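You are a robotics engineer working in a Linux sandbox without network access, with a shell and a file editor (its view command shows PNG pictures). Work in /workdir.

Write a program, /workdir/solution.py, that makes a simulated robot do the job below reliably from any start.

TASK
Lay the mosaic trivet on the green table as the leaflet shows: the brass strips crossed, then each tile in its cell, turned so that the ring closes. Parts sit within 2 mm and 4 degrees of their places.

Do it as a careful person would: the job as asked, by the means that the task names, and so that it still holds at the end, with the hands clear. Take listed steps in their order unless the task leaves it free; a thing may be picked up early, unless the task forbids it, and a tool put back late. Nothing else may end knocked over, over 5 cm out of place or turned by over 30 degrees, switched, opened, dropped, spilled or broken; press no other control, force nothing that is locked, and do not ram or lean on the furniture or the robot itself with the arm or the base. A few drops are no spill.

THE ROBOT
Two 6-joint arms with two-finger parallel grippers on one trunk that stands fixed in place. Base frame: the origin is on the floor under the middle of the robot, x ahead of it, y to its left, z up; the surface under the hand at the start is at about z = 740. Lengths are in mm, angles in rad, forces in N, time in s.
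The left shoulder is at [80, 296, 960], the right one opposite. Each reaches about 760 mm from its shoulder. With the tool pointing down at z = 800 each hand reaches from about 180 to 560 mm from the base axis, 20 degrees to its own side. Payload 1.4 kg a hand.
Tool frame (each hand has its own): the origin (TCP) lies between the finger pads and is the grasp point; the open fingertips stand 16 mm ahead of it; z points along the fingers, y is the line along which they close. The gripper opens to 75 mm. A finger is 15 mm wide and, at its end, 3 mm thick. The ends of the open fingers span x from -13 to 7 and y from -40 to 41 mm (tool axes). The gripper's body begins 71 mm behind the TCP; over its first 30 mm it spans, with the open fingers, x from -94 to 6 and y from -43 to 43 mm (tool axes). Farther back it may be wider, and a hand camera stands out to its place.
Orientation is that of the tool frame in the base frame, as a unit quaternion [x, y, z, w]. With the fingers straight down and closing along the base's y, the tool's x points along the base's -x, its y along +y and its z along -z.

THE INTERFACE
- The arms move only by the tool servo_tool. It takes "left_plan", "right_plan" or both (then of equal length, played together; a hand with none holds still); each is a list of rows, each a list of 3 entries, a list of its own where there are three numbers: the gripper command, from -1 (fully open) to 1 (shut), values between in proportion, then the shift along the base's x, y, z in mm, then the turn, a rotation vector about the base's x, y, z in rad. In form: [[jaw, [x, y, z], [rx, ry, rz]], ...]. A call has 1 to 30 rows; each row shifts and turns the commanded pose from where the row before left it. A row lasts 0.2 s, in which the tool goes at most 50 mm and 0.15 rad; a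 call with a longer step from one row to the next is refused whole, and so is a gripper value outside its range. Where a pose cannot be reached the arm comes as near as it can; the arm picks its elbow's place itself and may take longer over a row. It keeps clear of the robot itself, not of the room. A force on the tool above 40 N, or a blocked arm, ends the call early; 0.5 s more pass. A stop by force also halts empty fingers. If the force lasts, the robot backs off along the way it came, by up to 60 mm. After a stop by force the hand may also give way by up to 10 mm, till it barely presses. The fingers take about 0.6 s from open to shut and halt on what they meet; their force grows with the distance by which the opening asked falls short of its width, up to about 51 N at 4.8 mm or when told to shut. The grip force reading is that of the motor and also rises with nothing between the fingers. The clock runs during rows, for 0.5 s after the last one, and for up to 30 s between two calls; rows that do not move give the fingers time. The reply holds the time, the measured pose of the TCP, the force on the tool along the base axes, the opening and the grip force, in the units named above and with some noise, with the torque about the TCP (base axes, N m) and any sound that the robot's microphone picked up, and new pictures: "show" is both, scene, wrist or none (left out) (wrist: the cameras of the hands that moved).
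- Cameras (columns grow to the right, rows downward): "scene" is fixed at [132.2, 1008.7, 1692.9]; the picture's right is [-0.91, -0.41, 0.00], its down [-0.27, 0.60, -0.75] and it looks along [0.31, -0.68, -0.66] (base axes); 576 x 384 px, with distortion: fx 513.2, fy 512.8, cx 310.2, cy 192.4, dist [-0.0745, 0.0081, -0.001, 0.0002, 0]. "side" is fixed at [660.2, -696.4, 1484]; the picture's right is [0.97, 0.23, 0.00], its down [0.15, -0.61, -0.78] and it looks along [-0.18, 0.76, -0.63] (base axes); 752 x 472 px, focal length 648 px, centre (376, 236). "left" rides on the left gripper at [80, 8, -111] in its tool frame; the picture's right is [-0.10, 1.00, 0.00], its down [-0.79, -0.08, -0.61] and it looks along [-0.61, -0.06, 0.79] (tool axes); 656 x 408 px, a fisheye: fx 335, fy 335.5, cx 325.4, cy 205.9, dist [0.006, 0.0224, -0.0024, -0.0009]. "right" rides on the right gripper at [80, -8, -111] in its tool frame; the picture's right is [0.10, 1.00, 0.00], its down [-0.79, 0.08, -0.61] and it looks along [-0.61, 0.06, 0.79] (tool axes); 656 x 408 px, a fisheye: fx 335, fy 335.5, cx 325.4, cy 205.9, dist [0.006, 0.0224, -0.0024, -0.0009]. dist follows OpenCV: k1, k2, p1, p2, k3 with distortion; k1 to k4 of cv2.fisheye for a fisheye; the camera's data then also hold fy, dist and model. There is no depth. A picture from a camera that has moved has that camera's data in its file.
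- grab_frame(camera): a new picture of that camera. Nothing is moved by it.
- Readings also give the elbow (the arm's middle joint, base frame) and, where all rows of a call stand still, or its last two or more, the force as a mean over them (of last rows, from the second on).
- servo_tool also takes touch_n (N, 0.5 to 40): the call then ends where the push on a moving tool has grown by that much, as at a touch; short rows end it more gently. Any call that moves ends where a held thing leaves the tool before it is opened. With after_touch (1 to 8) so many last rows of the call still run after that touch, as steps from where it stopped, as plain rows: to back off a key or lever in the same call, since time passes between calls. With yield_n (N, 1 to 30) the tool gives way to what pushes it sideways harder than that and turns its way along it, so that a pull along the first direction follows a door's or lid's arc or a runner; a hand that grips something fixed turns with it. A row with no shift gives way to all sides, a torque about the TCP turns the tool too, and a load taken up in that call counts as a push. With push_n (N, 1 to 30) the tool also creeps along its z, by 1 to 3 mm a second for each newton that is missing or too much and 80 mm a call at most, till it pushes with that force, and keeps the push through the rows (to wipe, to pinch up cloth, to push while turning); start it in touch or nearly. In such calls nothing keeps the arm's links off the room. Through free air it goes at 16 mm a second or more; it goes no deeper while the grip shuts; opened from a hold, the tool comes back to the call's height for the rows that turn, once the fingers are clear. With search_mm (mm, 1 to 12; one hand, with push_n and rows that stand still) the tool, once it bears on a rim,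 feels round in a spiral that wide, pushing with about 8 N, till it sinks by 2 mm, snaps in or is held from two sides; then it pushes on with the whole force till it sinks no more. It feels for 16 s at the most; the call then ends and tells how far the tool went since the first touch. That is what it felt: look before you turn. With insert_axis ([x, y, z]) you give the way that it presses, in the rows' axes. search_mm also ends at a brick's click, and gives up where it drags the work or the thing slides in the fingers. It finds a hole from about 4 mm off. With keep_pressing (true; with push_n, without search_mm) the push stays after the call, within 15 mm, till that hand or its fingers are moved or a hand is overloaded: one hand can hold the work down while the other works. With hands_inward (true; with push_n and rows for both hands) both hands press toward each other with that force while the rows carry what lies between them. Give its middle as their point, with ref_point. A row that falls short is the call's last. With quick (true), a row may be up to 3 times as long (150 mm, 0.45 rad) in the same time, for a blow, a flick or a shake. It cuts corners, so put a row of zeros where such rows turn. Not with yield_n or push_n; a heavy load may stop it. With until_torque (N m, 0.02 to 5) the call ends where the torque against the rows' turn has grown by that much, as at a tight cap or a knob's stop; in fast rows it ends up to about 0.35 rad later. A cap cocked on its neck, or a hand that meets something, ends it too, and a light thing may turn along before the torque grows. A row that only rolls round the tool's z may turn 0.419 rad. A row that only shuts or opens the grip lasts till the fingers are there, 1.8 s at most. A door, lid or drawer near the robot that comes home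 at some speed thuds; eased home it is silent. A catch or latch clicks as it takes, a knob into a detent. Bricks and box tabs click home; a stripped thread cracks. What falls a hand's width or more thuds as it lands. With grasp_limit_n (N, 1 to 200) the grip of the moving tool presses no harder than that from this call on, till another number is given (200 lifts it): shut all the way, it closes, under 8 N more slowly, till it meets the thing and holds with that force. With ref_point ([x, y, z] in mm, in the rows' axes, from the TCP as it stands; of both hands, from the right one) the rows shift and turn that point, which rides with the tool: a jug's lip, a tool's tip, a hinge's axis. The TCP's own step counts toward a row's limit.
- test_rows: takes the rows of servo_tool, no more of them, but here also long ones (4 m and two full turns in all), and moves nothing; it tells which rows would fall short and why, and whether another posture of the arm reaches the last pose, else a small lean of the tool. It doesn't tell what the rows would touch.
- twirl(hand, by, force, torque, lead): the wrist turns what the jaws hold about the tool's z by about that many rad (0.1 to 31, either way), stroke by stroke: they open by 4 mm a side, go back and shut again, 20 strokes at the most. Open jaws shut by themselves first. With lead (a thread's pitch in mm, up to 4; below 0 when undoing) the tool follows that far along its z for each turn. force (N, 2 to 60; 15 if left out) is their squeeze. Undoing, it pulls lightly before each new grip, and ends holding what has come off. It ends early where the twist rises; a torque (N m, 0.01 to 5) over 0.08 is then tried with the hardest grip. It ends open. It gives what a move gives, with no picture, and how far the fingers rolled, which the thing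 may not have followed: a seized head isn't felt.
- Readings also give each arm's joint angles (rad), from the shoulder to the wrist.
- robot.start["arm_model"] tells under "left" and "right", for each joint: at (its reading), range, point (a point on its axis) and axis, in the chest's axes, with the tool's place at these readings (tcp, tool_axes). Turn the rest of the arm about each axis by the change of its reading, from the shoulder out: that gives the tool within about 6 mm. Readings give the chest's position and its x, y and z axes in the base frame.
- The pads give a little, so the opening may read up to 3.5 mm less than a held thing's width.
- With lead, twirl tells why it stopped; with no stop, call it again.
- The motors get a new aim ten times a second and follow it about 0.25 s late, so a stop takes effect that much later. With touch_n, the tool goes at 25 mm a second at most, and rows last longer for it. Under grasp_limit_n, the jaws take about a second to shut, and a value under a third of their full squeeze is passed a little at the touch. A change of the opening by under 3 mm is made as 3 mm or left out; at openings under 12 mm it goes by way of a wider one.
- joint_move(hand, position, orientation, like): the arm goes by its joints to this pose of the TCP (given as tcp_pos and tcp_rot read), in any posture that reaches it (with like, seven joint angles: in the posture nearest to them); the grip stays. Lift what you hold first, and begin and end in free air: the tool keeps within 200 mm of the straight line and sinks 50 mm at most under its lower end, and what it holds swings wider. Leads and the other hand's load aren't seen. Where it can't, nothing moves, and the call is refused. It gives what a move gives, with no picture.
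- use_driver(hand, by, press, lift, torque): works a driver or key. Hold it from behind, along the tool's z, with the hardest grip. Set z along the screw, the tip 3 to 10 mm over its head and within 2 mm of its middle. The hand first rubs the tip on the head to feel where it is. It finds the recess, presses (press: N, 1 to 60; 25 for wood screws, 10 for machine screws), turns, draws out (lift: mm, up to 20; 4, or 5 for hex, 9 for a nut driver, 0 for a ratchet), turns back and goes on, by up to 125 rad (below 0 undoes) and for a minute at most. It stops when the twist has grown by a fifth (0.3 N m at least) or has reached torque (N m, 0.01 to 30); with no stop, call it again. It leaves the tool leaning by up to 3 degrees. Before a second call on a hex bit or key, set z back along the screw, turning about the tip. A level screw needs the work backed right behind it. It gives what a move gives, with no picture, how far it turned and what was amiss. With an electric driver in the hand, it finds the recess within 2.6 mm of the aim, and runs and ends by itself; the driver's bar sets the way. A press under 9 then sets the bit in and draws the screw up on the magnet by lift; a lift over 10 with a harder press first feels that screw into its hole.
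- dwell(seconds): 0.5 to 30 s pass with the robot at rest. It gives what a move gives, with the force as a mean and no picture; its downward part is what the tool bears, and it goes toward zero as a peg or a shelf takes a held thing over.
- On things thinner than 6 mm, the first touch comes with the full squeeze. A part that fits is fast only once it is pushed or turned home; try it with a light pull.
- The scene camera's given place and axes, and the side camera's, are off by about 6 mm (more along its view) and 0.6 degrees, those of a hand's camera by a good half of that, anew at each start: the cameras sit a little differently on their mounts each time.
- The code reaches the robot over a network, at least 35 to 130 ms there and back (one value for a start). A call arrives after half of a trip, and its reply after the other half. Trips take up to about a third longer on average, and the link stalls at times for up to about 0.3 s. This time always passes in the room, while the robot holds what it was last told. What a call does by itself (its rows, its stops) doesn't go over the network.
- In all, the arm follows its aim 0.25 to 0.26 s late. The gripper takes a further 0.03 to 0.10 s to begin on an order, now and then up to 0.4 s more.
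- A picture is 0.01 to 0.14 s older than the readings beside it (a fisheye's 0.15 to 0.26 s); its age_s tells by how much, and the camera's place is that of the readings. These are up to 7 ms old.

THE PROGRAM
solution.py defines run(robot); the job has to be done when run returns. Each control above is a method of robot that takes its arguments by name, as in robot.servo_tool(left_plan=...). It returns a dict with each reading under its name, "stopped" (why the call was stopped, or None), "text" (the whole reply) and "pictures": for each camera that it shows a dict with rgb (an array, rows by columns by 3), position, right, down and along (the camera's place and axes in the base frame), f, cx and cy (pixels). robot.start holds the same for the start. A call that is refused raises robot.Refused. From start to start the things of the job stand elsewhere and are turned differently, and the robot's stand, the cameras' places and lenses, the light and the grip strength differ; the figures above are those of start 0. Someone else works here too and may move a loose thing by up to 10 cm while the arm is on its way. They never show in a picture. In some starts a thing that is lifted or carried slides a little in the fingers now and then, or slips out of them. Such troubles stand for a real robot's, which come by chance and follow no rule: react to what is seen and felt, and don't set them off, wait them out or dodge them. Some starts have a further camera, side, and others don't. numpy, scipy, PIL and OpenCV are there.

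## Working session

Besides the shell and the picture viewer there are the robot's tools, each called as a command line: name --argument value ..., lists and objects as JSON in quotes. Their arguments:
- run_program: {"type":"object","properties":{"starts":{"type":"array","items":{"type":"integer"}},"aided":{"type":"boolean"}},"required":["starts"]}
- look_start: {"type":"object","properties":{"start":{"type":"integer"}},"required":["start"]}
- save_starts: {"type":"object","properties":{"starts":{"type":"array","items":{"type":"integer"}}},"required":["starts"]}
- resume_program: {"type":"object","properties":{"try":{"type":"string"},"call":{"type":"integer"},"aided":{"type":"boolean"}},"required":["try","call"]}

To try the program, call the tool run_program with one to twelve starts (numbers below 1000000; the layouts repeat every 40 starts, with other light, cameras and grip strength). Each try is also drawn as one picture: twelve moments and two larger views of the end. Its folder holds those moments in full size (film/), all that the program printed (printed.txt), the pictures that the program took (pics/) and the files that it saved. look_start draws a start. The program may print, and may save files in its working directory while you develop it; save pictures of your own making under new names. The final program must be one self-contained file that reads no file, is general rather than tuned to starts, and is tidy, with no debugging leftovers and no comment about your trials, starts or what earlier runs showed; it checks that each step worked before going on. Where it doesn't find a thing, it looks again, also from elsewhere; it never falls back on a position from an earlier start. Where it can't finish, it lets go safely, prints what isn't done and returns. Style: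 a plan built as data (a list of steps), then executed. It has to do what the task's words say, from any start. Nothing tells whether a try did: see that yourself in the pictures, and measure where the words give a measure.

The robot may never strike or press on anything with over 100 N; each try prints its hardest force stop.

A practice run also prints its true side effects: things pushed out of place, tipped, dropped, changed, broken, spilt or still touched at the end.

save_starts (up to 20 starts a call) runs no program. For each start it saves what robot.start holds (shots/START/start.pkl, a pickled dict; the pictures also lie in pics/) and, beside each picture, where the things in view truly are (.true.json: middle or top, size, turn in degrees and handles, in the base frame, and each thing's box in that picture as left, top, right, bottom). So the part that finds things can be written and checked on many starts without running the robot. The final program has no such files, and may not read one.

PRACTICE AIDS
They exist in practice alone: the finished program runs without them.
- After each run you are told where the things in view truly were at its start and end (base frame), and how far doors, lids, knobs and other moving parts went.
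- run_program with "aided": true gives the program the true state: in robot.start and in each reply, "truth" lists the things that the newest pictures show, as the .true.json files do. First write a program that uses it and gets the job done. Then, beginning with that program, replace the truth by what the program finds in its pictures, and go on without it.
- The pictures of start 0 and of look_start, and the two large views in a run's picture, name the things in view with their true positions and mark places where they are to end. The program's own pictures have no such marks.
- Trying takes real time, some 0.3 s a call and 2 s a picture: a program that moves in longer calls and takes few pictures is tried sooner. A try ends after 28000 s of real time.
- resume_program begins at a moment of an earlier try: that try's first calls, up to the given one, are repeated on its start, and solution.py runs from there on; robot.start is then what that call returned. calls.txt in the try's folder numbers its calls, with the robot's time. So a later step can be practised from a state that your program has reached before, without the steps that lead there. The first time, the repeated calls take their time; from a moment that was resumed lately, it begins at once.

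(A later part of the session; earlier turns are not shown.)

```bash
cd /workdir; sed -n 1,345p src/p7_job.py
```

```text
# ---------------------------------------------------------------------------- doing the job

# Where the left hand looks from: x, y, height over the table, yaw and lean. The right mirrors it.
SURVEY = ((255, 235, 160, -5, -24), (300, 200, 160, -5, 7), (490, 320, 170, -60, 0),
          (560, 330, 170, 60, 20), (530, 240, 160, 57, 12), (540, 240, 170, 25, 12),
          (540, 90, 160, -20, 22), (420, 70, 170, -10, 2), (270, 90, 170, -20, -12))
HANDOVER = (420.0, 0.0, 130.0)
SURVEY_SHIFTS = ((0, 0, 0), (-25, -35, 22), (15, 40, -22))

# A part goes in tilted, so that one corner or end leads. A leg of its way takes some rows and
# ends with the lead so far short of its place, so deep under the rim and so far aside, and with
# the part so tilted and so turned about the lead (degrees). Aims beyond a contact press on it.
Leg = namedtuple("Leg", "rows short depth aside tilt swing")
Way = namedtuple("Way", "hover catch home aim proud release")
STRIP_WAY = Way(Leg(0, 2.5, -5, 0, 3.5, 0),
                (Leg(3, 2.5, 3, 0, 3.5, 0), Leg(2, 2.5, 5, 3, 3.5, 0), Leg(4, 2.5, 6, -3, 3.5, 0),
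                 Leg(2, 2.5, 7, 0, 3.5, 0)),
                (Leg(3, -4, 9, 0, 3.5, 0), Leg(2, -6, 10, 2.5, 3.5, 0), Leg(4, -6, 11, -2.5, 3.5, 0),
                 Leg(3, -6, 12, 0, 1, 0), Leg(3, -6, 13, 0, 0, 2), Leg(6, -6, 14, 0, 0, -2),
                 Leg(3, -3, 16, 0, 0, 0)),
                (1.6, 1.3, 4, 0.8), 2.5, 14.0)
TILE_WAY = Way(Leg(0, 2.5, -5, 0, 4.5, 0),
               (Leg(5, 2.5, 7, 0, 4.5, 0),),
               (Leg(4, -5, 8, 0, 4.5, 0), Leg(2, -5, 9, 0, 3.5, 2), Leg(4, -5, 10, 0, 2, -2),
                Leg(3, -3, 13, 0, 0, 0)),
               (2.0, 2.0, 4.5, 1.0), 7.0, 53.0)


def strip_doubt(along, across, height, pitch, yaw):
    return np.diag(np.r_[along, across, height, np.radians([0.1, pitch, yaw])] ** 2)


class Job:
    def __init__(self, robot):
        self.world = World(robot.start)
        self.planner = Planner(self.world)
        self.motion = Motion(robot, self.world, self.planner)
        self.arms = list(self.world.arms.values())
        self.surveys = 0
        self.sure = False

    # ---- looking

    def survey(self):
        """Look over the whole table, each time from other places, for the frame and every loose part."""
        world, taken = self.world, []
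        ahead, aside, swing = SURVEY_SHIFTS[self.surveys % len(SURVEY_SHIFTS)]
        self.surveys += 1
        for arm in self.arms:
            self.motion.set_jaws(arm, OPEN)
        for stations in zip(SURVEY, SURVEY[::-1]):
            self.motion.play({arm: self.planner.path(arm, hand_pose(
                (x + ahead, (y + aside) * arm.side, world.table + height), (yaw + swing) * arm.side, lean))
                for arm, (x, y, height, yaw, lean) in zip(self.arms, stations)})
            pictures = self.motion.pictures(self.arms)
            taken += [(arm, arm.joints, pictures[arm.hand]) for arm in self.arms]
        if world.frame.pose is None:
            for arm in self.arms:
                arm.find_mount([picture for owner, _, picture in taken if owner is arm])
        shots = [(arm, joints, arm.view(picture, joints)) for arm, joints, picture in taken]
        if not world.find_frame(shots):
            raise Trouble("the frame wasn't found")
        world.find_parts([view for _, _, view in shots])
        dbg_world(world)  #D

    def looks_at(self, part, count):
        """Pictures of a part from some unlike viewpoints, taken as they are asked for."""
        for arm, tool in islice(self.planner.views_of(part), count):
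            self.motion.set_jaws(arm, OPEN)
            self.motion.travel(arm, tool)
            yield arm, self.motion.look(arm)

    def sight_frame(self, arm, view):
        """Find the frame in a close picture, which tells where the hand truly is."""
        boxes = [(part.pose, part.half) for part in self.world.loose_parts()]
        if arm.held:
            boxes.append((arm.tool @ arm.grip, arm.held.half))
        found = any(self.world.sight_frame(arm, arm.joints, view, boxes, doubt)
                    for doubt in (spread(0.3, 0.01, 0.1, 0.01), spread(8, 0.01, 4, 0.01)))
        if found:
            arm.correction = view.eye @ inverse(arm.tool_at(arm.joints) @ arm.mount)
        return found

    def sight_part(self, view, part, doubt):
        """Find a part near where it is thought to lie. Tells whether it was there."""
        boxes, doubt = self.world.boxes(part), in_axes(doubt, inverse(uppermost(part.pose))[:3, :3])
        seen = fit(view, part, part.pose, doubt, boxes)
        show(view, part, seen, boxes, part.name)  #D
        dbg("    part sup %.2f vis %.2f" % (seen.support, seen.visible), dbg_step(part.pose, seen.pose, levelled(part.pose) @ uppermost(part.pose)))  #D
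        surprise = step_between(part.pose, seen.pose)
        if seen.support > 0.5 and seen.visible > 0.25 and surprise @ np.linalg.solve(doubt, surprise) < 30:
            part.pose = seen.pose
            return True
        return False

    def sight_held(self, arm):
        """See where the fingers are over the frame. Tells whether it also showed how the part sits in them."""
        arm.correction = np.eye(4)
        view, part = self.motion.look(arm), arm.held
        self.check_grip(arm)
        doubts = ((spread(2, 2, 1), spread(5, 7, 2)) if isinstance(part, Tile)
                  else (strip_doubt(3, 0.7, 0.5, 0.3, 0.7), strip_doubt(8, 1, 2, 2, 1)))
        seen = fit(view, part, arm.tool @ arm.grip, doubts[0])
        if seen.support < 0.75:
            seen = max(seen, fit(view, part, arm.tool @ arm.grip, doubts[1]), key=lambda other: other.support)
        show(view, part, seen, (), "held")  #D
        dbg("    held sup %.2f vis %.2f" % (seen.support, seen.visible), dbg_step(arm.tool @ arm.grip, seen.pose))  #D
        if seen.support > 0.58:
            arm.grip = inverse(arm.tool) @ seen.pose
        if not self.sight_frame(arm, view):
            raise Trouble("the frame isn't where it was")
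        return seen.support > 0.58

    def inspect_strip(self, strip):
        """Look at a strip from its side, to see how it lies and, if they show, where its notches are."""
        there = False
        for _, view in self.looks_at(strip, 3):
            boxes = self.world.boxes(strip)
            seen, other = (self.world.fit_strip(view, strip.pose, flat, boxes) for flat in (strip.flat, not strip.flat))
            dbg("    side", "%.2f %.2f" % (seen.support, other.support))  #D
            seen = other if other.support > seen.support + 0.15 else seen
            show(view, strip, seen, boxes, "side")  #D
            evidence = notch_evidence(view, seen.pose)
            dbg("    side sup %.2f vis %.2f notch %.2f" % (seen.support, seen.visible, evidence), seen.pose[:3, 3], np.degrees(seen.pose[2, :2]))  #D
            shown = seen.support > 0.65 and seen.visible > 0.5
            there |= shown
            if shown and abs(evidence) > 0.6:
                level = abs(seen.pose[2, 0]) < LEVEL or self.planner.room(strip, seen.pose, boxes) > 8
                strip.pose = levelled(seen.pose) if level else seen.pose
                strip.pose = strip.pose @ spin(0 if evidence > 0 else np.pi, AHEAD)
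                strip.inspected = True
                return
        if not there:
            raise Trouble("a strip isn't where it was")

    def inspect_tile(self, tile):
        """Find a tile that lies only roughly where it is thought to."""
        if not any(self.world.find_again(tile, view) for _, view in self.looks_at(tile, 2)):
            raise Trouble(f"the {tile.name} isn't where it was")

    def shows_seated(self, view, part, seat):
        where, tile = self.world.frame.pose @ seat, isinstance(part, Tile)
        boxes = [box for box in self.world.boxes(part) if not np.allclose(box[0], where)]
        seen = fit(view, part, where, spread(0.6, 3, 0.8, 3) if tile else strip_doubt(0.6, 0.6, 3, 2, 0.3), boxes)
        if tile:
            # A faint outline lets a free fit tilt, so a level fit that is as good counts first.
            level = fit(view, part, where, spread(0.5, 0.4, 0.6, 0.4), boxes)
            seen = level if level.support > max(0.66, seen.support - 0.05) else seen
        show(view, part, seen, boxes, "seat")  #D
        off = apply(inverse(where) @ seen.pose, part_points(part)) - part_points(part)
        dbg("    SEAT sup %.2f vis %.2f" % (seen.support, seen.visible), dbg_step(where, seen.pose, self.world.frame.pose), np.abs(off).max(0))  #D
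        return seen.support > 0.5 and seen.visible > 0.3 and np.abs(off).max() < 2.3

    def confirm(self, part, seat):
        """Whether the part is in its seat, as seen from up to three sides."""
        part.pose = self.world.frame.pose @ seat
        return any(self.sight_frame(arm, view) and self.shows_seated(view, part, seat)
                   for arm, view in self.looks_at(part, 3))

    # ---- picking up and setting down

    def align(self, arm, target, point, within):
        """Settle till a point that rides with the tool is near enough along, across, in height and in yaw."""
        across = target[:3, 1] * (1, 1, 0)
        for attempt in range(6):
            miss = (arm.tool @ point - target @ point)[:3] @ np.c_[np.cross(across, UP), across, UP]
            miss = np.r_[miss, np.degrees(world_step(target, arm.tool)[5])]
            dbg("    align", miss.round(1))  #D
            if np.abs(miss / within).max() < 1 + 0.15 * attempt:
                return
            self.motion.settle(arm, target)
        raise Trouble("the hand doesn't get to its place")

    def check_grip(self, arm, slack=0.0):
        excess = arm.width - extent(arm.held, arm.grip[1])
        if not -3.6 - slack < excess < 1.8 + slack or arm.width < 0.6:
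            part, arm.held = arm.held, None
            raise Trouble(f"the {part.name} isn't between the fingers")

    def approach(self, part, grasp, width):
        """Bring the hand over a part and see from there where it truly lies."""
        arm, tool, tile = grasp.arm, part.pose @ grasp.twist @ grasp.hold, isinstance(part, Tile)
        self.motion.set_jaws(arm, width)
        self.motion.travel(arm, pose(UP * HOVER + unit(tool[:3, 0] * (1, 1, 0)) * (0 if tile else 30)) @ tool)
        doubt = spread(8, 2, 6, 4) if tile else strip_doubt(3, 5, 1.5, 0.3, 3)
        if not (self.sight_part(self.motion.look(arm), part, doubt)
                or self.sight_part(self.motion.look(arm), part, 3 * doubt)):
            raise Trouble(f"the {part.name} isn't where it was")
        self.motion.play({arm: [arm.joints_for(pose(UP * 22) @ part.pose @ grasp.twist @ grasp.hold) + arm.sag]}, 15.0)

    def pick(self, part, grasp):
        motion, arm, astray = self.motion, grasp.arm, self.world.astray(part)

        def tool(lift=0.0):
            return pose(UP * lift) @ part.pose @ grasp.twist @ grasp.hold

        self.approach(part, grasp, grasp.width)
        if isinstance(part, Tile):
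            motion.settle(arm, tool(1))
            if lean_of(tool()) < 43:
                self.sight_part(motion.look(arm), part, spread(2, 1, 2))
            self.align(arm, tool(), TIPS, (4, 3, 9 if astray else 1.7, 2.5))
        elif grasp.exact and not (part.flat or astray) and abs(part.pose[2, 0]) < LEVEL:
            motion.settle(arm, tool(7))
            part.pose = pose(UP * motion.touch(arm, tool(-3))) @ part.pose
            self.sight_part(motion.look(arm), part, strip_doubt(4, 2, 0.4, 0.2, 1))
            self.align(arm, tool(), TIPS, (3, 1.5, 2, 1.2))
        else:
            motion.settle(arm, tool(9))
            self.sight_part(motion.look(arm), part, strip_doubt(3, 2, 1, 0.7, 1))
            self.align(arm, tool(9), TIPS, (5, 2, 5, 2))
            motion.touch(arm, tool(5 if astray else 2 if part.flat else 1))
        motion.set_jaws(arm, 0)
        dbg("    width", arm.width)  #D
        grip = inverse(grasp.hold)
        slip = step_between(grip, inverse(arm.tool) @ part.pose @ grasp.twist)
        closing = np.tile(np.abs(grasp.hold[:3, 1]) > 0.5, 2)
        arm.held, arm.grip = part, stepped(grip, slip * (closing ^ [True, True, True, False, False, False]))
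        self.check_grip(arm, 0 if grasp.exact and not astray else 14)
        motion.shift(arm, UP * 34)

    def let_go(self, arm, width):
        self.motion.relax(arm)
        arm.held.pose, arm.held = arm.tool @ arm.grip, None
        self.motion.set_jaws(arm, width)
        self.motion.shift(arm, UP * 30)

    def set_down(self, arm, goal):
        part = arm.held
        self.motion.travel(arm, pose(UP * 20) @ goal @ inverse(arm.grip))
        self.motion.glide(arm, [(8, pose(UP * -7) @ goal @ inverse(arm.grip))], 5)
        self.let_go(arm, min(arm.width + 15, OPEN))
        part.pose = levelled(part.pose)
        part.pose[2, 3] = goal[2, 3]
        if isinstance(part, Strip):
            part.inspected = False

    def take(self, part, goals, pinches=None):
        """Pick the part up for one of the goals and give the move, or else only bring it to a better place."""
        move, final = self.planner.route(part, goals, pinches)
        dbg("  move", part.name, move.grasp.arm.hand, "cost %.1f" % move.cost, final, "lean %.0f" % np.degrees(np.arcsin(-(part.pose @ move.grasp.hold)[2, 0])), "back %.0f" % np.linalg.norm(apply(move.grasp.hold, (0, 0, 16))[:2]), "twist %.0f" % np.degrees(np.linalg.norm(turn_vector(move.grasp.twist[:3, :3]))), "from", part.pose[:2, 3].round(), "to", move.goal[:2, 3].round())  #D
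        self.pick(part, move.grasp)
        if final:
            return move
        self.set_down(move.grasp.arm, move.goal)
        if isinstance(part, Tile) and not move.grasp.exact:
            self.inspect_tile(part)
        return None

    def shift_to(self, part, spots):
        """Move the part to one of the spots on the table, or else to one from which it can be taken there."""
        move = self.take(part, dict.fromkeys(self.arms, spots))
        if move:
            self.set_down(move.grasp.arm, move.goal)

    def move_aside(self, part):
        self.shift_to(part, self.planner.free_spots(part)[:24])

    # ---- drawing far tiles in

    def swing(self, arm, slopes, angle):
        """Rest the end of the held strip on the table, and turn it in a loose grip to the angle."""
        motion, tools = self.motion, self.planner.swing_way(arm, slopes, angle)
        motion.travel(arm, pose(UP * 20) @ tools[0])
        motion.squeeze(arm, LOOSE)
        arm.grip = swung(arm.grip, angle)
        try:
            motion.glide(arm, [(4, pose(UP * -4) @ tool) for tool in tools], 3)
        finally:
            motion.squeeze(arm, FIRM)
        self.check_grip(arm)

    def sight_from_rake(self, arm, tile):
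        """Find the tile from a place that the arm reaches with ease, and see that the strip points down."""
        tools = [raking_pose(arm, tile.pose[:3, 3] + inward(arm, tile) * short + UP * 55, 62)
                 for short in range(60, 400, 20)]
        self.motion.travel(arm, next((tool for tool in tools if arm.solve(tool)[0][ELBOW] > 1.1), tools[-1]))
        view = self.motion.look(arm)
        self.check_grip(arm)
        seen = fit(view, arm.held, arm.tool @ arm.grip, strip_doubt(3, 0.5, 6, 5, 0.5))
        show(view, arm.held, seen, (), "held")  #D
        dbg("    held sup %.2f vis %.2f" % (seen.support, seen.visible), dbg_step(arm.tool @ arm.grip, seen.pose))  #D
        if seen.support < 0.4:
            raise Trouble("the strip hasn't swung round")
        if not (self.sight_part(view, tile, spread(10, 2, 10, 3)) or self.world.find_again(tile, view)):
            raise Trouble(f"the {tile.name} isn't where it was")

    def rake(self, arm, tile, way):
        """Put the end of the held strip down behind the tile and draw the tile along the way."""
        along = unit(way)
        behind = tile.pose[:3, 3] - along * (tile.half[0] / np.abs(along @ tile.pose[:3, :2]).max() + 9)

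        def tool(slope, run, lift):
            overhang = -inward(arm, tile) * 2 * tile.half[2] / np.tan(np.radians(slope))
            return raking_pose(arm, behind + overhang + along * run + UP * (lift - tile.half[2]), slope)

        slope = next((slope for slope in (60, 55, 50, 45) if self.planner.strain(arm, tool(slope, 0, 15)) < 2), 40)
        self.motion.travel(arm, tool(slope, 0, 70))
        self.motion.settle(arm, tool(slope, 0, 40))
        self.align(arm, tool(slope, 0, 40), arm.grip @ (STRIP_HALF[0], 0, 0, 1), (4, 3, 5, 3))
        run = np.linalg.norm(way) + 9
        self.motion.glide(arm, [(10, tool(slope, 0, -3)), (16, tool(slope, run, -2))], 2)
        self.motion.glide(arm, [(3, tool(slope, run - 14, 5)), (5, tool(slope, run - 14, 60))], 1)
        tile.pose = pose(way) @ tile.pose

    def take_rake(self, arm):
        """Take a standing strip by its end and swing it round till it points along the fingers."""
        for _ in range(MOVES):
            strip = min((strip for strip in self.world.strips if not strip.flat), default=None,
                        key=lambda strip: np.linalg.norm(strip.pose[:2, 3] - (330, 120 * arm.side)))
            if strip is None:
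                break
            if not strip.inspected:
                self.inspect_strip(strip)
            if not strip.flat and self.take(strip, {arm: self.planner.free_spots(strip)}, RAKE_PINCHES):
                arm.grip = arm.grip @ spin(np.pi * (arm.grip[2, 2] > 0), AHEAD)
                arm.grip = arm.grip @ spin(np.pi * (arm.grip[0, 0] > 0))
                self.swing(arm, (100, 125), 103)
                return self.motion.shift(arm, UP * 45)
        raise Trouble("there is no strip to rake with")

    def draw_in(self, arm, tile):
        """Clear the way in front of a far tile, and rake it in with a strip."""
        way = inward(arm, tile)
        for other in self.world.tiles.values():
            if other is not tile and other.pose is not None and any(
                    np.linalg.norm(other.pose[:3, 3] - tile.pose[:3, 3] - way * run) < 62 for run in (35, 70)):
                self.move_aside(other)
        self.take_rake(arm)
        for _ in range(2):
            self.sight_from_rake(arm, tile)
            way = self.planner.pull(arm, tile, FULL_REACH - 20)
            dbg("  pull", tile.name, arm.hand, tile.pose[:3, 3], way)  #D
            if way is None:
                break
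            self.rake(arm, tile, way)
        self.put_away(arm)

    def gather_tiles(self, _):
        """See that every tile is found, and that none lies too far out for the fingers."""
        tiles = self.world.tiles.values()
        for _ in range(3):
            pairs = [(min(self.arms, key=lambda arm: distance_from(arm, tile.pose[:3, 3])), tile)
```

```bash
cd /workdir; sed -n 345,680p src/p7_job.py
```

```text
            pairs = [(min(self.arms, key=lambda arm: distance_from(arm, tile.pose[:3, 3])), tile)
                     for tile in tiles if tile.pose is not None]
            far = [(arm, tile) for arm, tile in pairs if self.planner.pull(arm, tile, FULL_REACH) is not None]
            if not far:
                break
            self.draw_in(*min(far, key=lambda pair: pair[1].pose[0, 3]))
            self.survey()
        if any(tile.pose is None for tile in tiles):
            raise Trouble("a tile wasn't found")

    def put_away(self, arm):
        """Set down what the arm holds on bare table."""
        if isinstance(arm.held, Strip) and arm.grip[2, 0] > 0.9:
            self.swing(arm, (60, 0), 30)
            self.let_go(arm, 20)
        else:
            self.set_down(arm, self.planner.resting_place(arm))

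    # ---- turning strips over

    def stand_up(self, strip, seat):
        """Stand a flat strip on edge, the way up that the seat needs, by passing it from hand to hand."""
        place = pose((*HANDOVER[:2], self.world.table + HANDOVER[2]))
        goals = {arm: [place @ spin(arm.side * np.pi / 4, AHEAD) @ spin(about) @ inverse(uppermost(seat))
                       for about in (0, np.pi)] for arm in self.arms}
        move = self.take(strip, goals)
        if move is None:
            return
        motion, giver = self.motion, move.grasp.arm
        taker = next(arm for arm in self.arms if arm is not giver)
        motion.travel(giver, move.goal @ inverse(giver.grip))
        motion.settle(giver, move.goal @ inverse(giver.grip))
        strip.pose = giver.tool @ giver.grip
        side = uppermost(seat) @ spin(0 if strip.pose[0, 0] > 0 else np.pi)

        def tool(depth):
            return strip.pose @ side @ grasp_pose(STRIP_HALF[2] - depth, 50, 10)

        def finds_strip(depth):
            motion.set_jaws(taker, 30)
            motion.settle(taker, tool(depth))
            motion.set_jaws(taker, 0)
            dbg("    probe", depth, taker.width, giver.width, dbg_step(tool(depth), taker.tool))  #D
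            return taker.width > 0.6

        motion.set_jaws(taker, 30)
        motion.travel(taker, tool(-50), alone=False)
        motion.look(taker)  #D
        first = next((depth for depth in range(-6, 20, 4) if finds_strip(depth)), None)
        if first is None or not finds_strip(first + 4):
            motion.shift(taker, -60 * taker.tool[:3, 2])
            raise Trouble("the other hand doesn't find the strip")
        giver.held, taker.held = None, strip
        taker.grip = inverse(side @ grasp_pose(-2, 50, 10))
        motion.set_jaws(giver, 30)
        motion.shift(giver, -60 * giver.tool[:3, 2])
        self.check_grip(taker)
        self.put_away(taker)

    def lay_flat(self, strip):
        """Tip over a strip that stands the wrong way up."""
        tipped = pose((0, 0, 3)) @ spin(np.pi / 4, AHEAD)
        self.shift_to(strip, [spot @ uppermost(spot) @ tipped @ inverse(uppermost(spot))
                              for spot in self.planner.free_spots(strip)[:24]])

    # ---- putting in

    def leading_corner(self, arm, seat):
        """The direction, in the frame's axes, of the end or corner that goes in first: one that the camera sees."""
        lead = np.round(unit((seat @ inverse(arm.grip))[:3, 0] * (1, 1, 0)))
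        if isinstance(arm.held, Strip):
            return lead
        sideways = np.cross(UP, lead)
        beside = [np.linalg.norm((other.seat - seat)[:3, 3] - PITCH * sideways) < 9 for other in self.world.frame.parts]
        return lead - sideways if any(beside) else lead + sideways

    def insert(self, arm, seat):
        """Lower the part's lead into its seat, push it against the sides there, and then all of it down."""
        frame, motion, part = self.world.frame, self.motion, arm.held
        way = TILE_WAY if isinstance(part, Tile) else STRIP_WAY
        lead = self.leading_corner(arm, seat)
        corner = seat[:3, 3] + lead * part.half[0] - UP * part.half[2]
        leading = inverse(seat) @ np.r_[corner, 1]

        def tool(leg):
            place = corner - lead * leg.short + np.cross(UP, lead) * leg.aside + UP * (WALL_HEIGHT - leg.depth)
            axes = turn(UP * np.radians(leg.swing)) @ turn(np.cross(UP, lead) * np.radians(leg.tilt))
            return frame.pose @ pose(place, axes) @ pose(-corner) @ seat @ inverse(arm.grip)

        def follow(legs, tail):
            motion.glide(arm, [(leg.rows, tool(leg)) for leg in legs], tail)
            where = inverse(frame.pose) @ arm.tool @ arm.grip
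            dbg("    went lead", ((where @ leading)[:3] - corner).round(1), dbg_step(seat, where, np.eye(4)), lead[:2], arm.width)  #D
            return where

        motion.travel(arm, tool(way.hover._replace(depth=-20)))
        for tries in range(4):
            if not self.sight_held(arm) and tries > 1:
                break
            motion.settle(arm, tool(way.hover))
            self.sight_frame(arm, motion.look(arm))
            self.align(arm, tool(way.hover), arm.grip @ leading, way.aim)
            if (follow(way.catch, 3) @ leading)[2] < WALL_HEIGHT - 1.8:
                if (follow(way.home, 4) - seat)[2, 3] < way.proud * (1 + 0.08 * tries):
                    return self.let_go(arm, way.release)
            self.motion.look(arm)  #D
            motion.shift(arm, UP * 22)
        raise Trouble(f"the {part.name} doesn't go in")

    def raised_side(self, tile, seat):
        """The direction of the side on which a tile leans on the rim of its cell, if it does."""
        where, boxes = self.world.frame.pose @ seat, self.world.boxes(tile)
        sides = [(where @ spin(quarter * np.pi / 2))[:3, 0] for quarter in range(4)]
        leaning = [pose(where[:3, 3] + 3 * side + 5.5 * UP, turn(0.21 * np.cross(side, UP)) @ where[:3, :3])
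                   for side in sides]
        for arm, view in self.looks_at(tile, 2):
            if self.sight_frame(arm, view):
                seen = max((fit(view, tile, guess, spread(2, 2.5, 2, 1.5), boxes) for guess in leaning),
                           key=lambda other: other.support)
                show(view, tile, seen, boxes, "raised")  #D
                dbg("    raised sup %.2f vis %.2f" % (seen.support, seen.visible), dbg_step(where, seen.pose, self.world.frame.pose))  #D
                if seen.support > 0.55 and seen.pose[2, 2] < np.cos(0.1):
                    return min(sides, key=lambda side: side @ seen.pose[:3, 2])
        return None

    def ease_in(self, tile, seat):
        """Push a tile that leans on the rim of its cell off it, and press it down. Tells whether it lay so."""
        side = self.raised_side(tile, seat)
        found = side is not None and self.planner.straddling(tile, self.world.frame.pose @ seat, side)
        if not found:
            return False
        motion, (arm, middle) = self.motion, found

        def tool(aside, lift):
            return pose(side * aside + UP * lift) @ middle

        motion.set_jaws(arm, OPEN)
        motion.travel(arm, tool(0, 35))
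        motion.settle(arm, tool(0, 18))
        self.sight_frame(arm, motion.look(arm))
        self.align(arm, tool(0, 0), TIPS, (5, 2.5, 2, 3))
        motion.glide(arm, [(8, tool(-18, 0)), (3, tool(-8, 0)), (4, tool(0, 16))], 3)
        motion.look(arm)  #D
        motion.set_jaws(arm, 34)
        motion.glide(arm, [(8, tool(0, -9))], 4)
        motion.shift(arm, UP * 30)
        return True

    def secure(self, part, seat):
        """Whether a part at its seat is in it, if need be after some help."""
        helps = 2 if isinstance(part, Tile) else 0
        while not self.confirm(part, seat):
            if not (helps and self.ease_in(part, seat)):
                return False
            helps -= 1
        return True

    def lay(self, part, seats):
        """Move a part toward one of its seats. Tells whether it is in."""
        frame = self.world.frame
        move = self.take(part, dict.fromkeys(self.arms, [frame.pose @ seat for seat in seats]))
        if move is None:
            return False
        arm, seat = move.grasp.arm, min(seats, key=lambda seat: np.abs(frame.pose @ seat - move.goal).sum())
        self.insert(arm, seat)
        view = self.motion.look(arm) if isinstance(part, Tile) else None
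        if not (view and self.sight_frame(arm, view) and self.shows_seated(view, part, seat)
                or self.secure(part, seat)):
            raise Trouble(f"the {part.name} isn't in its seat")
        frame.take_in(part, seat)
        return True

    def already_in(self, part, seats):
        """Whether a part that was taken for loose is in one of its seats after all."""
        frame, seen = self.world.frame, part.pose
        for seat in seats:
            off = inverse(frame.pose @ seat) @ seen
            if np.linalg.norm(off[:2, 3]) < 12 and abs(heading(off)) < 0.15 and self.secure(part, seat):
                frame.take_in(part, seat)
                return True
        part.pose = seen
        return False

    def clear_frame(self, spared=None):
        """Take whatever lies astray on the frame off to bare table."""
        for part in self.world.loose_parts():
            if part is not spared and self.world.astray(part):
                self.move_aside(part)

    def choose_strip(self, seat):
        """The nearest strip that stands the right way up, else one that may, else a flat one, else any."""
        middle = (self.world.frame.pose @ seat)[:3, 3]
        loose = sorted((part for part in self.world.loose_parts() if isinstance(part, Strip)),
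                       key=lambda strip: np.linalg.norm(strip.pose[:3, 3] - middle))
        for strip in loose:
            if not strip.inspected:
                self.inspect_strip(strip)
            if strip.inspected and strip.pose[2, 2] * seat[2, 2] > 0.7:
                return strip
        if len(loose) + len(self.world.frame.parts) < 4 and not any(strip.flat for strip in loose):
            raise Trouble("a strip wasn't found")
        return max(loose, key=lambda strip: (not strip.inspected, strip.flat))

    def lay_strip(self, seat):
        seats = [seat, seat @ spin(np.pi)]
        if any(self.already_in(strip, seats) for strip in self.world.strips if strip not in self.world.frame.parts):
            return
        self.clear_frame()
        for _ in range(MOVES):
            strip = self.choose_strip(seat)
            if not strip.inspected:
                self.move_aside(strip)
            elif strip.flat:
                self.stand_up(strip, seat)
            elif strip.pose[2, 2] * seat[2, 2] < 0:
                self.lay_flat(strip)
            elif self.lay(strip, seats):
                return
        raise Trouble("no strip gets to the seat")

    def lay_tile(self, colour):
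        tile = self.world.tiles[colour]
        if tile in self.world.frame.parts:
            return
        if tile.pose is None:
            raise Trouble(f"the {tile.name} wasn't found")
        seats = [tile.home @ spin(quarter * np.pi / 2) for quarter in range(4 if tile.pattern == "centre" else 1)]
        if self.already_in(tile, seats):
            return
        self.clear_frame(tile)
        if not any(self.lay(tile, seats) for _ in range(MOVES)):
            raise Trouble(f"the {tile.name} doesn't get to its seat")

    def check_tiles(self, _):
        """Look at the whole trivet once more, and lay any tile that isn't in its seat."""
        frame, tiles = self.world.frame, self.world.tiles
        unseen = [tile for tile in tiles.values() if tile in frame.parts]
        for tile in unseen:
            tile.pose = frame.pose @ tile.seat
        for arm, view in self.looks_at(unseen[0], 2) if unseen else ():
            if self.sight_frame(arm, view):
                unseen = [tile for tile in unseen if not self.shows_seated(view, tile, tile.seat)]
            if not unseen:
                break
        for tile in unseen:
            if not self.confirm(tile, tile.seat):
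                frame.parts.remove(tile)
                raise Trouble(f"the {tile.name} has left its seat")
        for colour in tiles:
            self.lay_tile(colour)

    # ---- going through the plan

    def free_hands(self):
        """Lift the hands off whatever they touch, set down what they hold on bare table, and park them."""
        for arm in self.arms:
            if arm.held and arm.width < 0.6:
                arm.held = None
            if not arm.held:
                self.motion.set_jaws(arm, min(arm.width + 14, OPEN))
            if arm.tool[2, 3] < self.world.table + 80:
                self.motion.shift(arm, UP * (50 if arm.adrift else 35))
        for arm in self.arms:
            if arm.adrift:
                self.motion.regain(arm)
        for arm in self.arms:
            if arm.held:
                self.put_away(arm)
        for arm in sorted(self.arms, key=lambda arm: arm.side * arm.tool[1, 3]):
            self.motion.park(arm)

    def attempt(self, step):
        """Do a step, starting afresh from a new look at the table after any trouble."""
        for _ in range(ATTEMPTS):
            try:
                if not self.sure:
                    self.free_hands()
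                    self.survey()
                    self.sure = True
                step.action(self, step.subject)
                return True
            except (Trouble, ValueError) as trouble:
                print(f"{step.name}: {trouble}")
                dbg("TROUBLE", trouble, "" if isinstance(trouble, Trouble) else _tb.format_exc())  #D
                self.planner.troubled += [(arm, arm.tool) for arm in self.arms]
                self.sure = False
        return False

    def leave(self):
        for _ in range(3):
            try:
                return self.free_hands()
            except (Trouble, ValueError) as trouble:
                print(f"clearing the hands: {trouble}")


# ---------------------------------------------------------------------------- the plan

# A step that is needed has to be done before any later one can be.
Step = namedtuple("Step", "name action subject needed")
NOTCHES_UP = pose((0, 0, STRIP_HALF[2])) @ spin(np.pi / 2)
NOTCHES_DOWN = pose((0, 0, STRIP_HALF[2])) @ spin(np.pi, AHEAD)
ATTEMPTS, MOVES = 8, 7

PLAN = [
    Step("all tiles within reach", Job.gather_tiles, None, False),
    Step("lower strip near the handle", Job.lay_strip, pose(AHEAD * PITCH / 2) @ NOTCHES_UP, True),
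    Step("lower strip far from the handle", Job.lay_strip, pose(-AHEAD * PITCH / 2) @ NOTCHES_UP, True),
    Step("upper strip on the left", Job.lay_strip, pose(LEFT * PITCH / 2) @ NOTCHES_DOWN, True),
    Step("upper strip on the right", Job.lay_strip, pose(-LEFT * PITCH / 2) @ NOTCHES_DOWN, True),
    *(Step(f"{colour} tile", Job.lay_tile, colour, False)
      for colour in ("black", "purple", "teal", "red", "orange", "brown", "yellow", "green", "blue")),
    Step("every tile in its seat", Job.check_tiles, None, True),
]


def run(robot):
    job, undone = Job(robot), []
    for index, step in enumerate(PLAN):
        dbg("STEP", step.name)  #D
        if not job.attempt(step) and step.needed:
            undone = PLAN[index:]
            break
    job.leave()
    if undone:
        loose = [tile.name for tile in job.world.tiles.values() if tile not in job.world.frame.parts]
        print(f"Not done: {undone[0].name}, and what follows. Not laid: {', '.join(loose)}.")
    else:
        print("The trivet is laid.")
```

```bash
cd /workdir; cat src/p5_planner.py src/p6_motion.py
```

```text
# ---------------------------------------------------------------------------- choosing grasps

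LEANS = (-30, -15, 0, 10, 20, 28, 35, 41, 46, 50, 53)
HOVER = 40.0
LEVEL = 0.045
FULL_REACH = 690.0
TIPS = np.array([0.0, 0.0, FINGERTIP[2], 1.0])

# The robot's own parts as boxes: the beam that carries the arms, their feet, and a hand that is parked.
BEAM = pose((0, 0, 826)), np.array([166.0, 500.0, 42.0])
FEET = [(pose((80, 296 * side, 920)), np.array([42.0, 42.0, 90.0])) for side in (-1, 1)]
PARKED = {side: (pose((220, 380 * side, 1050)), np.array([150.0, 85.0, 130.0])) for side in (-1, 1)}
# The corners of the room round the gripper's body that the robot keeps clear of itself.
BODY_GUARD = np.array(list(product((-90, 0), (-62, 62), [-55])))

# A pinch lies so far back from the part's middle, with the jaws so wide, and may be askew by
# some degrees, which reaches farther. Only an exact pinch tells how the part sits in the fingers.
Pinch = namedtuple("Pinch", "back width askew exact cost leans", defaults=[LEANS])
TILE_PINCHES = (Pinch(0, 64, 0, True, 0), Pinch(12, 64, 0, True, 1),
                *(Pinch(19 - abs(askew) / 2, 75, askew, False, 2 + abs(askew) / 8) for askew in (0, -12, 12, -24, 24)))
STANDING_PINCHES = (Pinch(14, 26, 0, True, 0), Pinch(50, 26, 0, True, 1.5),
                    *(Pinch(back, 15, askew, False, 2 + abs(askew) / 10)
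                      for back in (14, 50) for askew in (-15, 15, -30, 30)))
FLAT_PINCHES = (Pinch(0, 30, 0, True, 0), Pinch(50, 30, 0, False, 2),
                *(Pinch(0, 36, askew, False, 5) for askew in (-25, 25)))
RAKE_PINCHES = (Pinch(66, 26, 0, True, 0, (35, 41)),)

# The tool's pose in the part's axes is twist @ hold before the fingers close, and hold after.
Grasp = namedtuple("Grasp", "arm hold twist width exact")
Move = namedtuple("Move", "cost grasp goal")


class Trouble(Exception):
    """A step didn't go as meant."""


def hand_points(width):
    """Points on the outside of the fingers, the gripper's body, the camera and the wrist."""
    finger = np.array([(6.3, 2.6, 16), (-5.3, 2.6, 16), (6.3, 5, 2), (-18, 2, 2), (6.3, 7.5, -11),
                       (-30, 2, -11), (6.4, 16, -31), (6.4, 24, -51), (-55, 2, -40)]) + (0, width / 2, 0)
    body = [(6, 43, -71), (-45, 43, -71), (-94, 43, -71), (-94, 14, -71), (45, 25, -100), (92, 22, -104),
            (35, 40, -167)]
    one = np.vstack([finger, body])
    return np.vstack([one, one * (1, -1, 1)])


def part_points(part):
    return np.array(list(product(np.linspace(-1, 1, 5), (-1, 1), (-1, 1)))) * part.half


def box_gaps(box, points):
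    return (np.abs(apply(inverse(box[0]), points)) - box[1]).max(1)


def extent(part, direction):
    """The part's size along a direction given in its own axes."""
    return 2 * np.abs(direction[:3]) @ part.half


def grasp_pose(height, back, lean):
    """The tool with the lowest corner of its fingertips at this height."""
    middle = height + 5.8 * abs(np.sin(np.radians(lean)))
    return hand_pose((-back, 0, middle), 0, lean) @ pose((-0.5, 0, -FINGERTIP[2]))


def lean_of(tool):
    return np.degrees(np.arccos(-tool[2, 2]))


def grasps(part, arms, only=None):
    """The ways to take hold of the part as it lies, each as a move that goes nowhere yet."""
    if isinstance(part, Tile):
        pinches, quarters, axis, height = TILE_PINCHES, range(4), UP, 1.2
    elif part.flat:
        pinches, quarters, axis, height = FLAT_PINCHES, (0, 2), UP, -STRIP_HALF[1]
    else:
        pinches, quarters, axis, height = STANDING_PINCHES, (0, 2), AHEAD, -2.0
    for arm, pinch, quarter in product(arms, only or pinches, quarters):
        side = uppermost(part.pose) @ spin(quarter * np.pi / 2)
        twist = side @ spin(np.radians(pinch.askew), axis) @ inverse(side)
        for lean in pinch.leans:
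            # A leaning finger has to stay between the strips that cross the one it holds.
            back = pinch.back - (0.4 * max(lean - 15, 0) if pinch is STANDING_PINCHES[0] else 0)
            back = -back if lean < 0 and isinstance(part, Tile) else back
            yield Move(pinch.cost + ((lean - 15) / 20) ** 2,
                       Grasp(arm, side @ grasp_pose(height, back, lean), twist, pinch.width, pinch.exact), None)


def distance_from(arm, place):
    """How far out the arm has to reach for a place. An arm that falls short does so the more when it is stretched."""
    way = (place - arm.pivots[0])[:2]
    return max(np.linalg.norm(way), np.linalg.norm(way - 1.5 * arm.errors[6:8]))


def grip_angle(grip):
    """How far the fingers lean when the strip that they hold is level."""
    return np.degrees(np.arctan2(grip[2, 0], -grip[0, 0]) % (2 * np.pi))


def swung(grip, angle):
    """The grip after the strip has turned between the pads to this angle."""
    pads = np.array([0.5, 0, 11])
    return pose(pads) @ spin(np.radians(angle - grip_angle(grip)), LEFT) @ pose(-pads) @ grip


def sloping(foot, slope):
    """A strip that slopes down by so many degrees along the foot's x, and rests there on its end."""
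    return foot @ spin(np.radians(slope), LEFT) @ pose(STRIP_HALF * (-1, 0, np.sign(90 - slope)))


def inward(arm, part):
    return unit((arm.pivots[0] - part.pose[:3, 3]) * (1, 1, 0))


def raking_pose(arm, foot, slope):
    """The tool when the strip that it holds slopes down and away from the shoulder to this place."""
    ahead, aside, _ = foot - arm.pivots[0]
    return sloping(pose(foot) @ spin(np.arctan2(aside, ahead)), slope) @ inverse(arm.grip)


def swing_poses(grip, foot, slopes, angle):
    """The tool's way while a strip that rests on its end goes from one slope to another and turns to the angle."""
    return [sloping(foot, slope) @ inverse(swung(grip, now))
            for slope, now in np.linspace((slopes[0], grip_angle(grip)), (slopes[1], angle), 7)]


def cheapest(moves):
    return sorted((move for move in moves if move.cost < np.inf), key=lambda move: move.cost)


def unlike(moves, count):
    """The cheapest moves that differ in the arm or in the side from which it takes the part."""
    return cheapest({(move.grasp.arm, *move.grasp.hold[:3, 1].round()): move for move in moves[::-1]}.values())[:count]


class Planner:
    """Chooses arms, grasps and paths by what the arms can reach and what is in the way."""

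    def __init__(self, world):
        self.world = world
        self.troubled = []

    @staticmethod
    def strain(arm, tool, width=OPEN):
        """A cost that rises near the ends of the joints' ranges and near the robot itself, endless out of reach."""
        if tool[2, 2] > -0.3:
            return np.inf
        joints, miss = arm.solve(tool)
        if miss > 1:
            return np.inf
        hand = np.vstack([hand_points(width), BODY_GUARD])
        points = np.vstack([apply(where, hand) for where in (tool, arm.forward(joints)[0])])
        gap = min(box_gaps(box, points).min() for box in (BEAM, *FEET, PARKED[-arm.side]))
        if gap < 0:
            return np.inf
        room = np.minimum(joints - arm.limits[0], arm.limits[1] - joints)
        margins = np.where(np.arange(6) == ELBOW, 0.5, 0.2)
        return (7 * np.sum(np.maximum(1 - room / margins, 0) ** 2) + 16 * max(1 - gap / 40, 0) ** 2
                + 0.6 * (joints[4] - np.pi / 2) ** 2 + 0.05 * joints[5] ** 2)

    def crowding(self, tool, width, boxes):
        """A cost that rises as the hand, leaning a little more than meant, comes near anything."""
        local = hand_points(width)
        points = apply(tool @ pose(FINGERTIP) @ spin(0.05, LEFT) @ pose(-FINGERTIP), local)
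        flat, tall = self.world.clutter.gaps(points, self.world.table)
        for box in boxes:
            flat = np.minimum(flat, box_gaps(box, points))
        behind = FINGERTIP[2] - local[:, 2]
        flat = np.where(behind > 0, np.minimum(flat, points[:, 2] - self.world.table), flat)
        margins = 3 + 0.14 * behind
        return ((np.where(behind > 40, 12, 2) * np.clip(1 - flat / margins, 0, 3) ** 2).max()
                + 6 * np.clip(1 - tall / (margins + 12), 0, 3).max() ** 2)

    def cost(self, arm, tool, width, boxes):
        """What it costs to bring the hand down to this pose."""
        strain = self.strain(arm, tool, width)
        if strain < np.inf:
            strain = max(strain, self.strain(arm, pose(UP * HOVER) @ tool, width))
        if strain == np.inf:
            return strain
        again = sum(other is arm and np.linalg.norm(step_between(where, tool) / np.repeat([80, 0.5], 3)) < 1
                    for other, where in self.troubled)
        return strain + self.crowding(tool, width, boxes) + 3 * again

    def picking(self, part, moves, where):
        """The moves with the cost added of picking the part up there, cheapest first."""
        boxes = self.world.boxes(part)
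        clutter = self.world.clutter
        if (isinstance(part, Strip) and not part.flat and abs(where[2, 0]) < LEVEL
                and where[2, 3] > self.world.table + 7 and clutter.to_covered[clutter.grid.index(where[:3, 3])] < 12):
            # The holder has ribs under a strip's ends.
            moves = [move for move in moves if abs((move.grasp.hold @ TIPS)[0]) < 30]
        points = apply(where, part_points(part))

        def cost_of(grasp):
            tool = where @ grasp.twist @ grasp.hold
            hidden = hidden_by([BEAM], (tool @ grasp.arm.mount)[:3, 3] + UP * HOVER, points).mean()
            return self.cost(grasp.arm, tool, grasp.width, boxes) + 30 * hidden

        return cheapest(Move(cost + cost_of(grasp), grasp, goal) for cost, grasp, goal in moves)

    def placing(self, part, moves, goals, weight=1):
        """The moves taken on to each of their arm's goals, cheapest first."""
        boxes = self.world.boxes(part)
        return cheapest(Move(cost + weight * self.cost(grasp.arm, goal @ grasp.hold,
                                                       extent(part, grasp.hold[:, 1]), boxes), grasp, goal)
                        for cost, grasp, _ in moves for goal in goals[grasp.arm])

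    def seating(self, part, moves, goals):
        """The same where the part has to fit, so that the camera needs to see it from above."""
        return cheapest(Move(cost + max(lean_of(goal @ grasp.hold) - 30, 0) ** 2 / 45, grasp, goal)
                        for cost, grasp, goal in self.placing(part, moves, goals, 2))

    def route(self, part, goals, pinches=None):
        """The next move toward the goals that each arm has, and whether it gets there or only to a better grasp."""
        arms = self.world.arms.values()
        exact = [move for move in grasps(part, goals, pinches) if move.grasp.exact]
        level = np.abs(part.pose[2, :3]).max() > 0.9995 or isinstance(part, Tile)
        direct = self.seating(part, self.picking(part, exact, part.pose), goals)[:1] if level else []
        if direct and direct[0].cost < 6:
            return direct[0], True
        firsts = unlike(self.picking(part, grasps(part, arms), part.pose), 3)
        finishes = unlike(self.seating(part, exact, goals), 3)
        staged = []
        for spot in self.free_spots(part):
            stops = self.placing(part, firsts, dict.fromkeys(arms, [spot]))
            seconds = stops and self.picking(part, finishes, spot)
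            if seconds:
                staged.append(stops[0]._replace(cost=stops[0].cost + seconds[0].cost + 2))
        best = min(direct + staged, key=lambda move: move.cost, default=None)
        if best is None:
            raise Trouble(f"the {part.name} is out of reach")
        return best, any(best is move for move in direct)

    def straddling(self, tile, where, across):
        """An arm and a pose whose open fingers stand just above a tile there, one on each side along this way."""
        side = pose(where[:3, 3]) @ spin(np.arctan2(-across[0], across[1]))
        boxes = self.world.boxes(tile)
        poses = [(arm, side @ spin(about) @ grasp_pose(tile.half[2] + 3, 0, lean))
                 for arm, about, lean in product(self.world.arms.values(), (0, np.pi), LEANS)]
        costs = [self.cost(arm, tool, OPEN, boxes) + (lean_of(tool) / 30) ** 2 for arm, tool in poses]
        return poses[np.argmin(costs)] if min(costs) < np.inf else None

    def room(self, part, where, boxes):
        """How far the part, lying there, would be from anything else."""
        clutter, points = self.world.clutter, apply(where, part_points(part))
        return min([clutter.to_covered[clutter.grid.index(points)].min()]
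                   + [(np.abs(apply(inverse(other), points)) - half)[:, :2].max(1).min() for other, half in boxes])

    def pull(self, arm, tile, reach):
        """The shift, nearly square to a side, that best draws in a tile from beyond the reach, if any does."""
        frame, ways = self.world.frame, [np.zeros(3)]
        fixed = [(frame.pose @ wall, frame.wall_half) for wall in frame.walls] + [frame.handle()]
        least = min(self.room(tile, tile.pose, fixed) - 8, 6)
        for quarter, slant in product(range(4), (0.1, 0.35)):
            along = unit((levelled(tile.pose) @ spin(quarter * np.pi / 2))[:3, 0] + slant * inward(arm, tile))
            ways.append(along * next((run for run in range(0, 60, 10)
                                      if self.room(tile, pose(along * (run + 10)) @ tile.pose, fixed) < least), 60))
        distances = [distance_from(arm, tile.pose[:3, 3] + way) for way in ways]
        return ways[np.argmin(distances)] if distances[0] > reach and min(distances) < distances[0] - 15 else None

    def free_spots(self, part):
        """Poses for the part on bare table within easy reach."""
        world, spots = self.world, []
        boxes, lying = world.boxes(part), inverse(uppermost(part.pose))
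        for x, y, yaw in product(range(270, 420, 35), range(-240, 241, 60), range(0, 360, 30)):
            where = pose((x, y, world.table + extent(part, lying[2]) / 2)) @ spin(np.radians(yaw)) @ lying
            detour = np.hypot(x - 330, y - np.clip(part.pose[1, 3], -120, 120))
            spots.append((min(self.room(part, where, boxes), 45) - 0.03 * detour, where))
        return [where for _, where in sorted(spots, key=lambda spot: -spot[0])[:72]]

    def resting_place(self, arm):
        """Where the arm can set down what it holds."""
        part, hold = arm.held, inverse(arm.grip)
        part.pose = hand_pose((300, 0, 0), 0, 20) @ arm.grip
        part.pose[:3, 3] = arm.tool[:3, 3]
        moves = self.placing(part, [Move(0, Grasp(arm, hold, np.eye(4), 0, False), None)],
                             {arm: self.free_spots(part)})
        if not moves:
            raise Trouble(f"there is no room to set the {part.name} down")
        return moves[0].goal

    def swing_way(self, arm, slopes, angle):
        """The tool's way for swinging the strip that the arm holds about a foot on bare table."""
        arm.held.pose = pose(arm.tool[:3, 3])
        boxes = self.world.boxes()
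        ways = [swing_poses(arm.grip, spot @ pose(STRIP_HALF * (1, 0, -1)), slopes, angle)
                for spot in self.free_spots(arm.held)]
        costs = [self.cost(arm, tools[0], 3, boxes) + self.cost(arm, tools[-1], 3, boxes) for tools in ways]
        if min(costs) == np.inf:
            raise Trouble("there is no room to swing the strip")
        return ways[np.argmin(costs)]

    def viewpoints(self, place, headings, best_lean):
        """Arms and poses from which a place is seen along the headings (degrees, cost), best first and unlike."""
        boxes, looks = self.world.boxes(), []
        for arm, (yaw, extra), lean, distance in product(self.world.arms.values(), headings,
                                                         (-15, 0, 15, 30, 42), (185, 240)):
            sight = apply(arm.mount, distance * np.array([0, -np.sin(0.3), np.cos(0.3)]))
            tool = hand_pose(place, yaw, lean) @ pose(-sight)
            strain = self.strain(arm, tool)
            if strain < np.inf and not hidden_by([BEAM], (tool @ arm.mount)[:3, 3], (place - 30 * AHEAD)[None])[0]:
                looks.append((strain + self.crowding(tool, OPEN, boxes) + extra + ((lean - best_lean) / 25) ** 2
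                              + (distance - 185) / 40 + np.linalg.norm((tool - arm.tool)[:3, 3]) / 300, yaw, arm, tool))
        looks.sort(key=lambda look: look[0])
        while looks and looks[0][0] < 15:
            _, yaw, arm, tool = looks[0]
            yield arm, tool
            looks = [look for look in looks if np.cos(np.radians(look[1] - yaw)) < 0.85]

    def views_of(self, part):
        """Viewpoints for a part: a strip from its side, a tile from above."""
        if isinstance(part, Tile):
            return self.viewpoints(part.pose[:3, 3], [(yaw, 0) for yaw in range(-120, 121, 40)], 5)
        along = np.degrees(heading(part.pose))
        return self.viewpoints(part.pose[:3, 3], [(along + side * (90 + off), (off / 30) ** 2)
                                                  for side in (-1, 1) for off in (0, -25, 25, -45, 45)],
                               0 if part.flat else 28)

    def path(self, arm, goal):
        """Joint angles along a way to the goal that stays low, but clear of everything."""
        world, start = self.world, arm.tool_at(arm.joints)
        end = arm.solve(goal)[0]
        count = int(max(np.linalg.norm(goal[:3, 3] - start[:3, 3]) / 45, np.abs(end - arm.joints).max() / 0.25)) + 1
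        if count == 1:
            return [end]
        local = hand_points(arm.width)
        if arm.held:
            local = np.vstack([local, apply(arm.grip, part_points(arm.held))])
        stations = []
        for share in np.linspace(0, 1, count + 1):
            seed = arm.joints + share * (end - arm.joints)
            tool = pose(start[:3, 3] + share * (goal - start)[:3, 3], arm.tool_at(seed)[:3, :3])
            points = apply(tool, local)
            near_tall = world.clutter.to_tall[world.clutter.grid.index(points)] < 25
            floor = world.table + np.where(near_tall, Clutter.tall + 20, 48)
            lift = max((floor - points[:, 2]).max(), 0)
            front, _, top = apply(BEAM[0], BEAM[1]) + 20
            push = (front - points[points[:, 2] + lift < top, 0]).max(initial=0)
            stations.append((seed, tool, (push, 0, lift)))
        shifts = ndimage.maximum_filter1d([shift for _, _, shift in stations], 3, axis=0)
        return [arm.solve(pose(shift) @ tool, seed)[0] for (seed, tool, _), shift in zip(stations, shifts)] + [end]


# ---------------------------------------------------------------------------- moving

# A swing of each joint's command that just overcomes its friction.
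TREMOR = np.array([0.011, 0.027, -0.020, 0.013, 0.014, 0.015])
LOOSE, FIRM = 3, 200


class Motion:
    """Moves the arms, allowing for their soft and sticky joints, and takes their pictures."""

    def __init__(self, robot, world, planner):
        self.robot, self.world, self.planner = robot, world, planner

    def play(self, paths, stride=40.0, rest=0, show="none", **options):
        """Send each arm's command through its joint angles, then rest for some rows."""
        plans = {arm: arm.rows_through(aims, stride) for arm, aims in paths.items()}
        length = max(map(len, plans.values())) + rest
        for arm, rows in plans.items():
            rows += [[arm.jaw, [0, 0, 0], [0, 0, 0]]] * (length - len(rows))
        for first in range(0, length, 30):
            try:
                reply = self.robot.servo_tool(show=show if first + 30 >= length else "none", **options, **{
                    f"{arm.hand}_plan": rows[first:first + 30] for arm, rows in plans.items()})
            except self.robot.Refused as refusal:
                self.break_off(paths, refusal)
            for arm in self.world.arms.values():
                arm.read(reply)
            if reply["stopped"]:
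                self.break_off(paths, reply["stopped"])
            if "out of reach" in reply["text"] and not all(arm.adrift for arm in paths):
                self.break_off(paths, "the arm doesn't get there")
        return reply

    @staticmethod
    def break_off(arms, reason):
        for arm in arms:
            arm.aim, arm.adrift = arm.joints, True
        raise Trouble(reason)

    def pictures(self, arms):
        return self.play({arm: [] for arm in arms}, rest=1, show="wrist")["pictures"]

    def look(self, arm):
        return arm.view(self.pictures([arm])[arm.hand], arm.joints)

    def set_jaws(self, arm, width):
        jaw = 1 - 2 * width / OPEN
        if jaw != arm.jaw:
            arm.jaw = jaw
            self.play({arm: []}, rest=1)

    def squeeze(self, arm, force):
        self.play({arm: []}, rest=4, grasp_limit_n=force)

    def park(self, arm):
        goal = hand_pose((270, 380 * arm.side, self.world.table + 200), 10 * arm.side, 0)
        if np.linalg.norm(arm.tool[:3, 3] - goal[:3, 3]) > 40:
            self.play({arm: self.planner.path(arm, goal)})

    def travel(self, arm, goal, alone=True):
        """A long move, with the other arm out of the way."""
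        for other in self.world.arms.values():
            if alone and other is not arm:
                self.park(other)
        arm.correction, arm.sag, arm.settlings = np.eye(4), arm.sag / 2, 0
        path = self.planner.path(arm, goal)
        # The more the elbow straightens, the longer the hand creeps on after the motors have stopped.
        stretch = np.ptp(1 / np.sin(np.array([arm.joints[ELBOW], path[-1][ELBOW]]) / 2))
        self.play({arm: [joints + arm.sag for joints in path]}, 30.0 if arm.held else 48.0,
                  rest=int(min(0.4 * stretch * np.linalg.norm(arm.errors[6:]), 20)))

    def glide(self, arm, legs, tail):
        """Go through nearby poses (rows, pose) with a tremor that keeps the joints from sticking."""
        aims = [arm.aim]
        for rows, target in legs:
            aims += list(np.linspace(aims[-1], arm.joints_for(target) + arm.sag, rows + 1)[1:])
        sizes = np.r_[np.ones(len(aims) - 1), np.linspace(1, 0, tail)]
        aims = aims[1:] + aims[-1:] * tail
        self.play({arm: [aim + TREMOR * size * (-1) ** row for row, (aim, size) in enumerate(zip(aims, sizes))]})
        dbg("      glide", (1000 * (arm.joints + arm.sag - aims[-1])).round(), world_step(target, arm.tool)[:3].round(1), (1000 * arm.sag).round(), level=2)  #D

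    def settle(self, arm, target):
        """Come to rest at a pose in free air, learning how far the joints hang behind their command."""
        rows = int(np.linalg.norm(world_step(arm.tool, target) * (1, 1, 1, 100, 100, 100)) / 7) + 1
        self.glide(arm, [(rows, target)], 12)
        arm.settlings += 1
        arm.sag = np.clip(arm.sag + (arm.joints_for(target) - arm.joints) / (arm.settlings + 0.8), -0.05, 0.05)

    def regain(self, arm):
        """Find out, in free air, where a stop has left the arm's command."""
        self.park(arm)
        arm.sag = np.zeros(6)
        self.play({arm: [arm.aim + TREMOR * size * (-1) ** row for row, size in enumerate(np.linspace(1, 0, 12))]})
        arm.aim, arm.adrift = arm.joints, False

    def relax(self, arm):
        """Stop pushing."""
        self.play({arm: [arm.joints + arm.sag]}, 10.0)

    def shift(self, arm, way, stride=8.0):
        """Go along a straight line without tremor, with the command ahead by the joints' friction."""
        goal = arm.joints_for(pose(way) @ arm.tool)
        friction = np.sign(goal - arm.joints) * np.minimum(np.abs(goal - arm.joints), 0.45 * np.abs(TREMOR))
        self.play({arm: [arm.joints + arm.sag + friction, goal + arm.sag + friction]}, stride)

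    def touch(self, arm, target):
        """Lower the fingertips gently onto what is thought to be at the target. Tells how much higher it was."""
        def above():
            return (arm.tool @ pose(FINGERTIP) - target @ pose(FINGERTIP))[2, 3]

        self.shift(arm, -UP * (above() + 10), 2.0)
        dbg("    touch %.1f" % above(), world_step(target, arm.tool)[:3].round(1))  #D
        return above()
```

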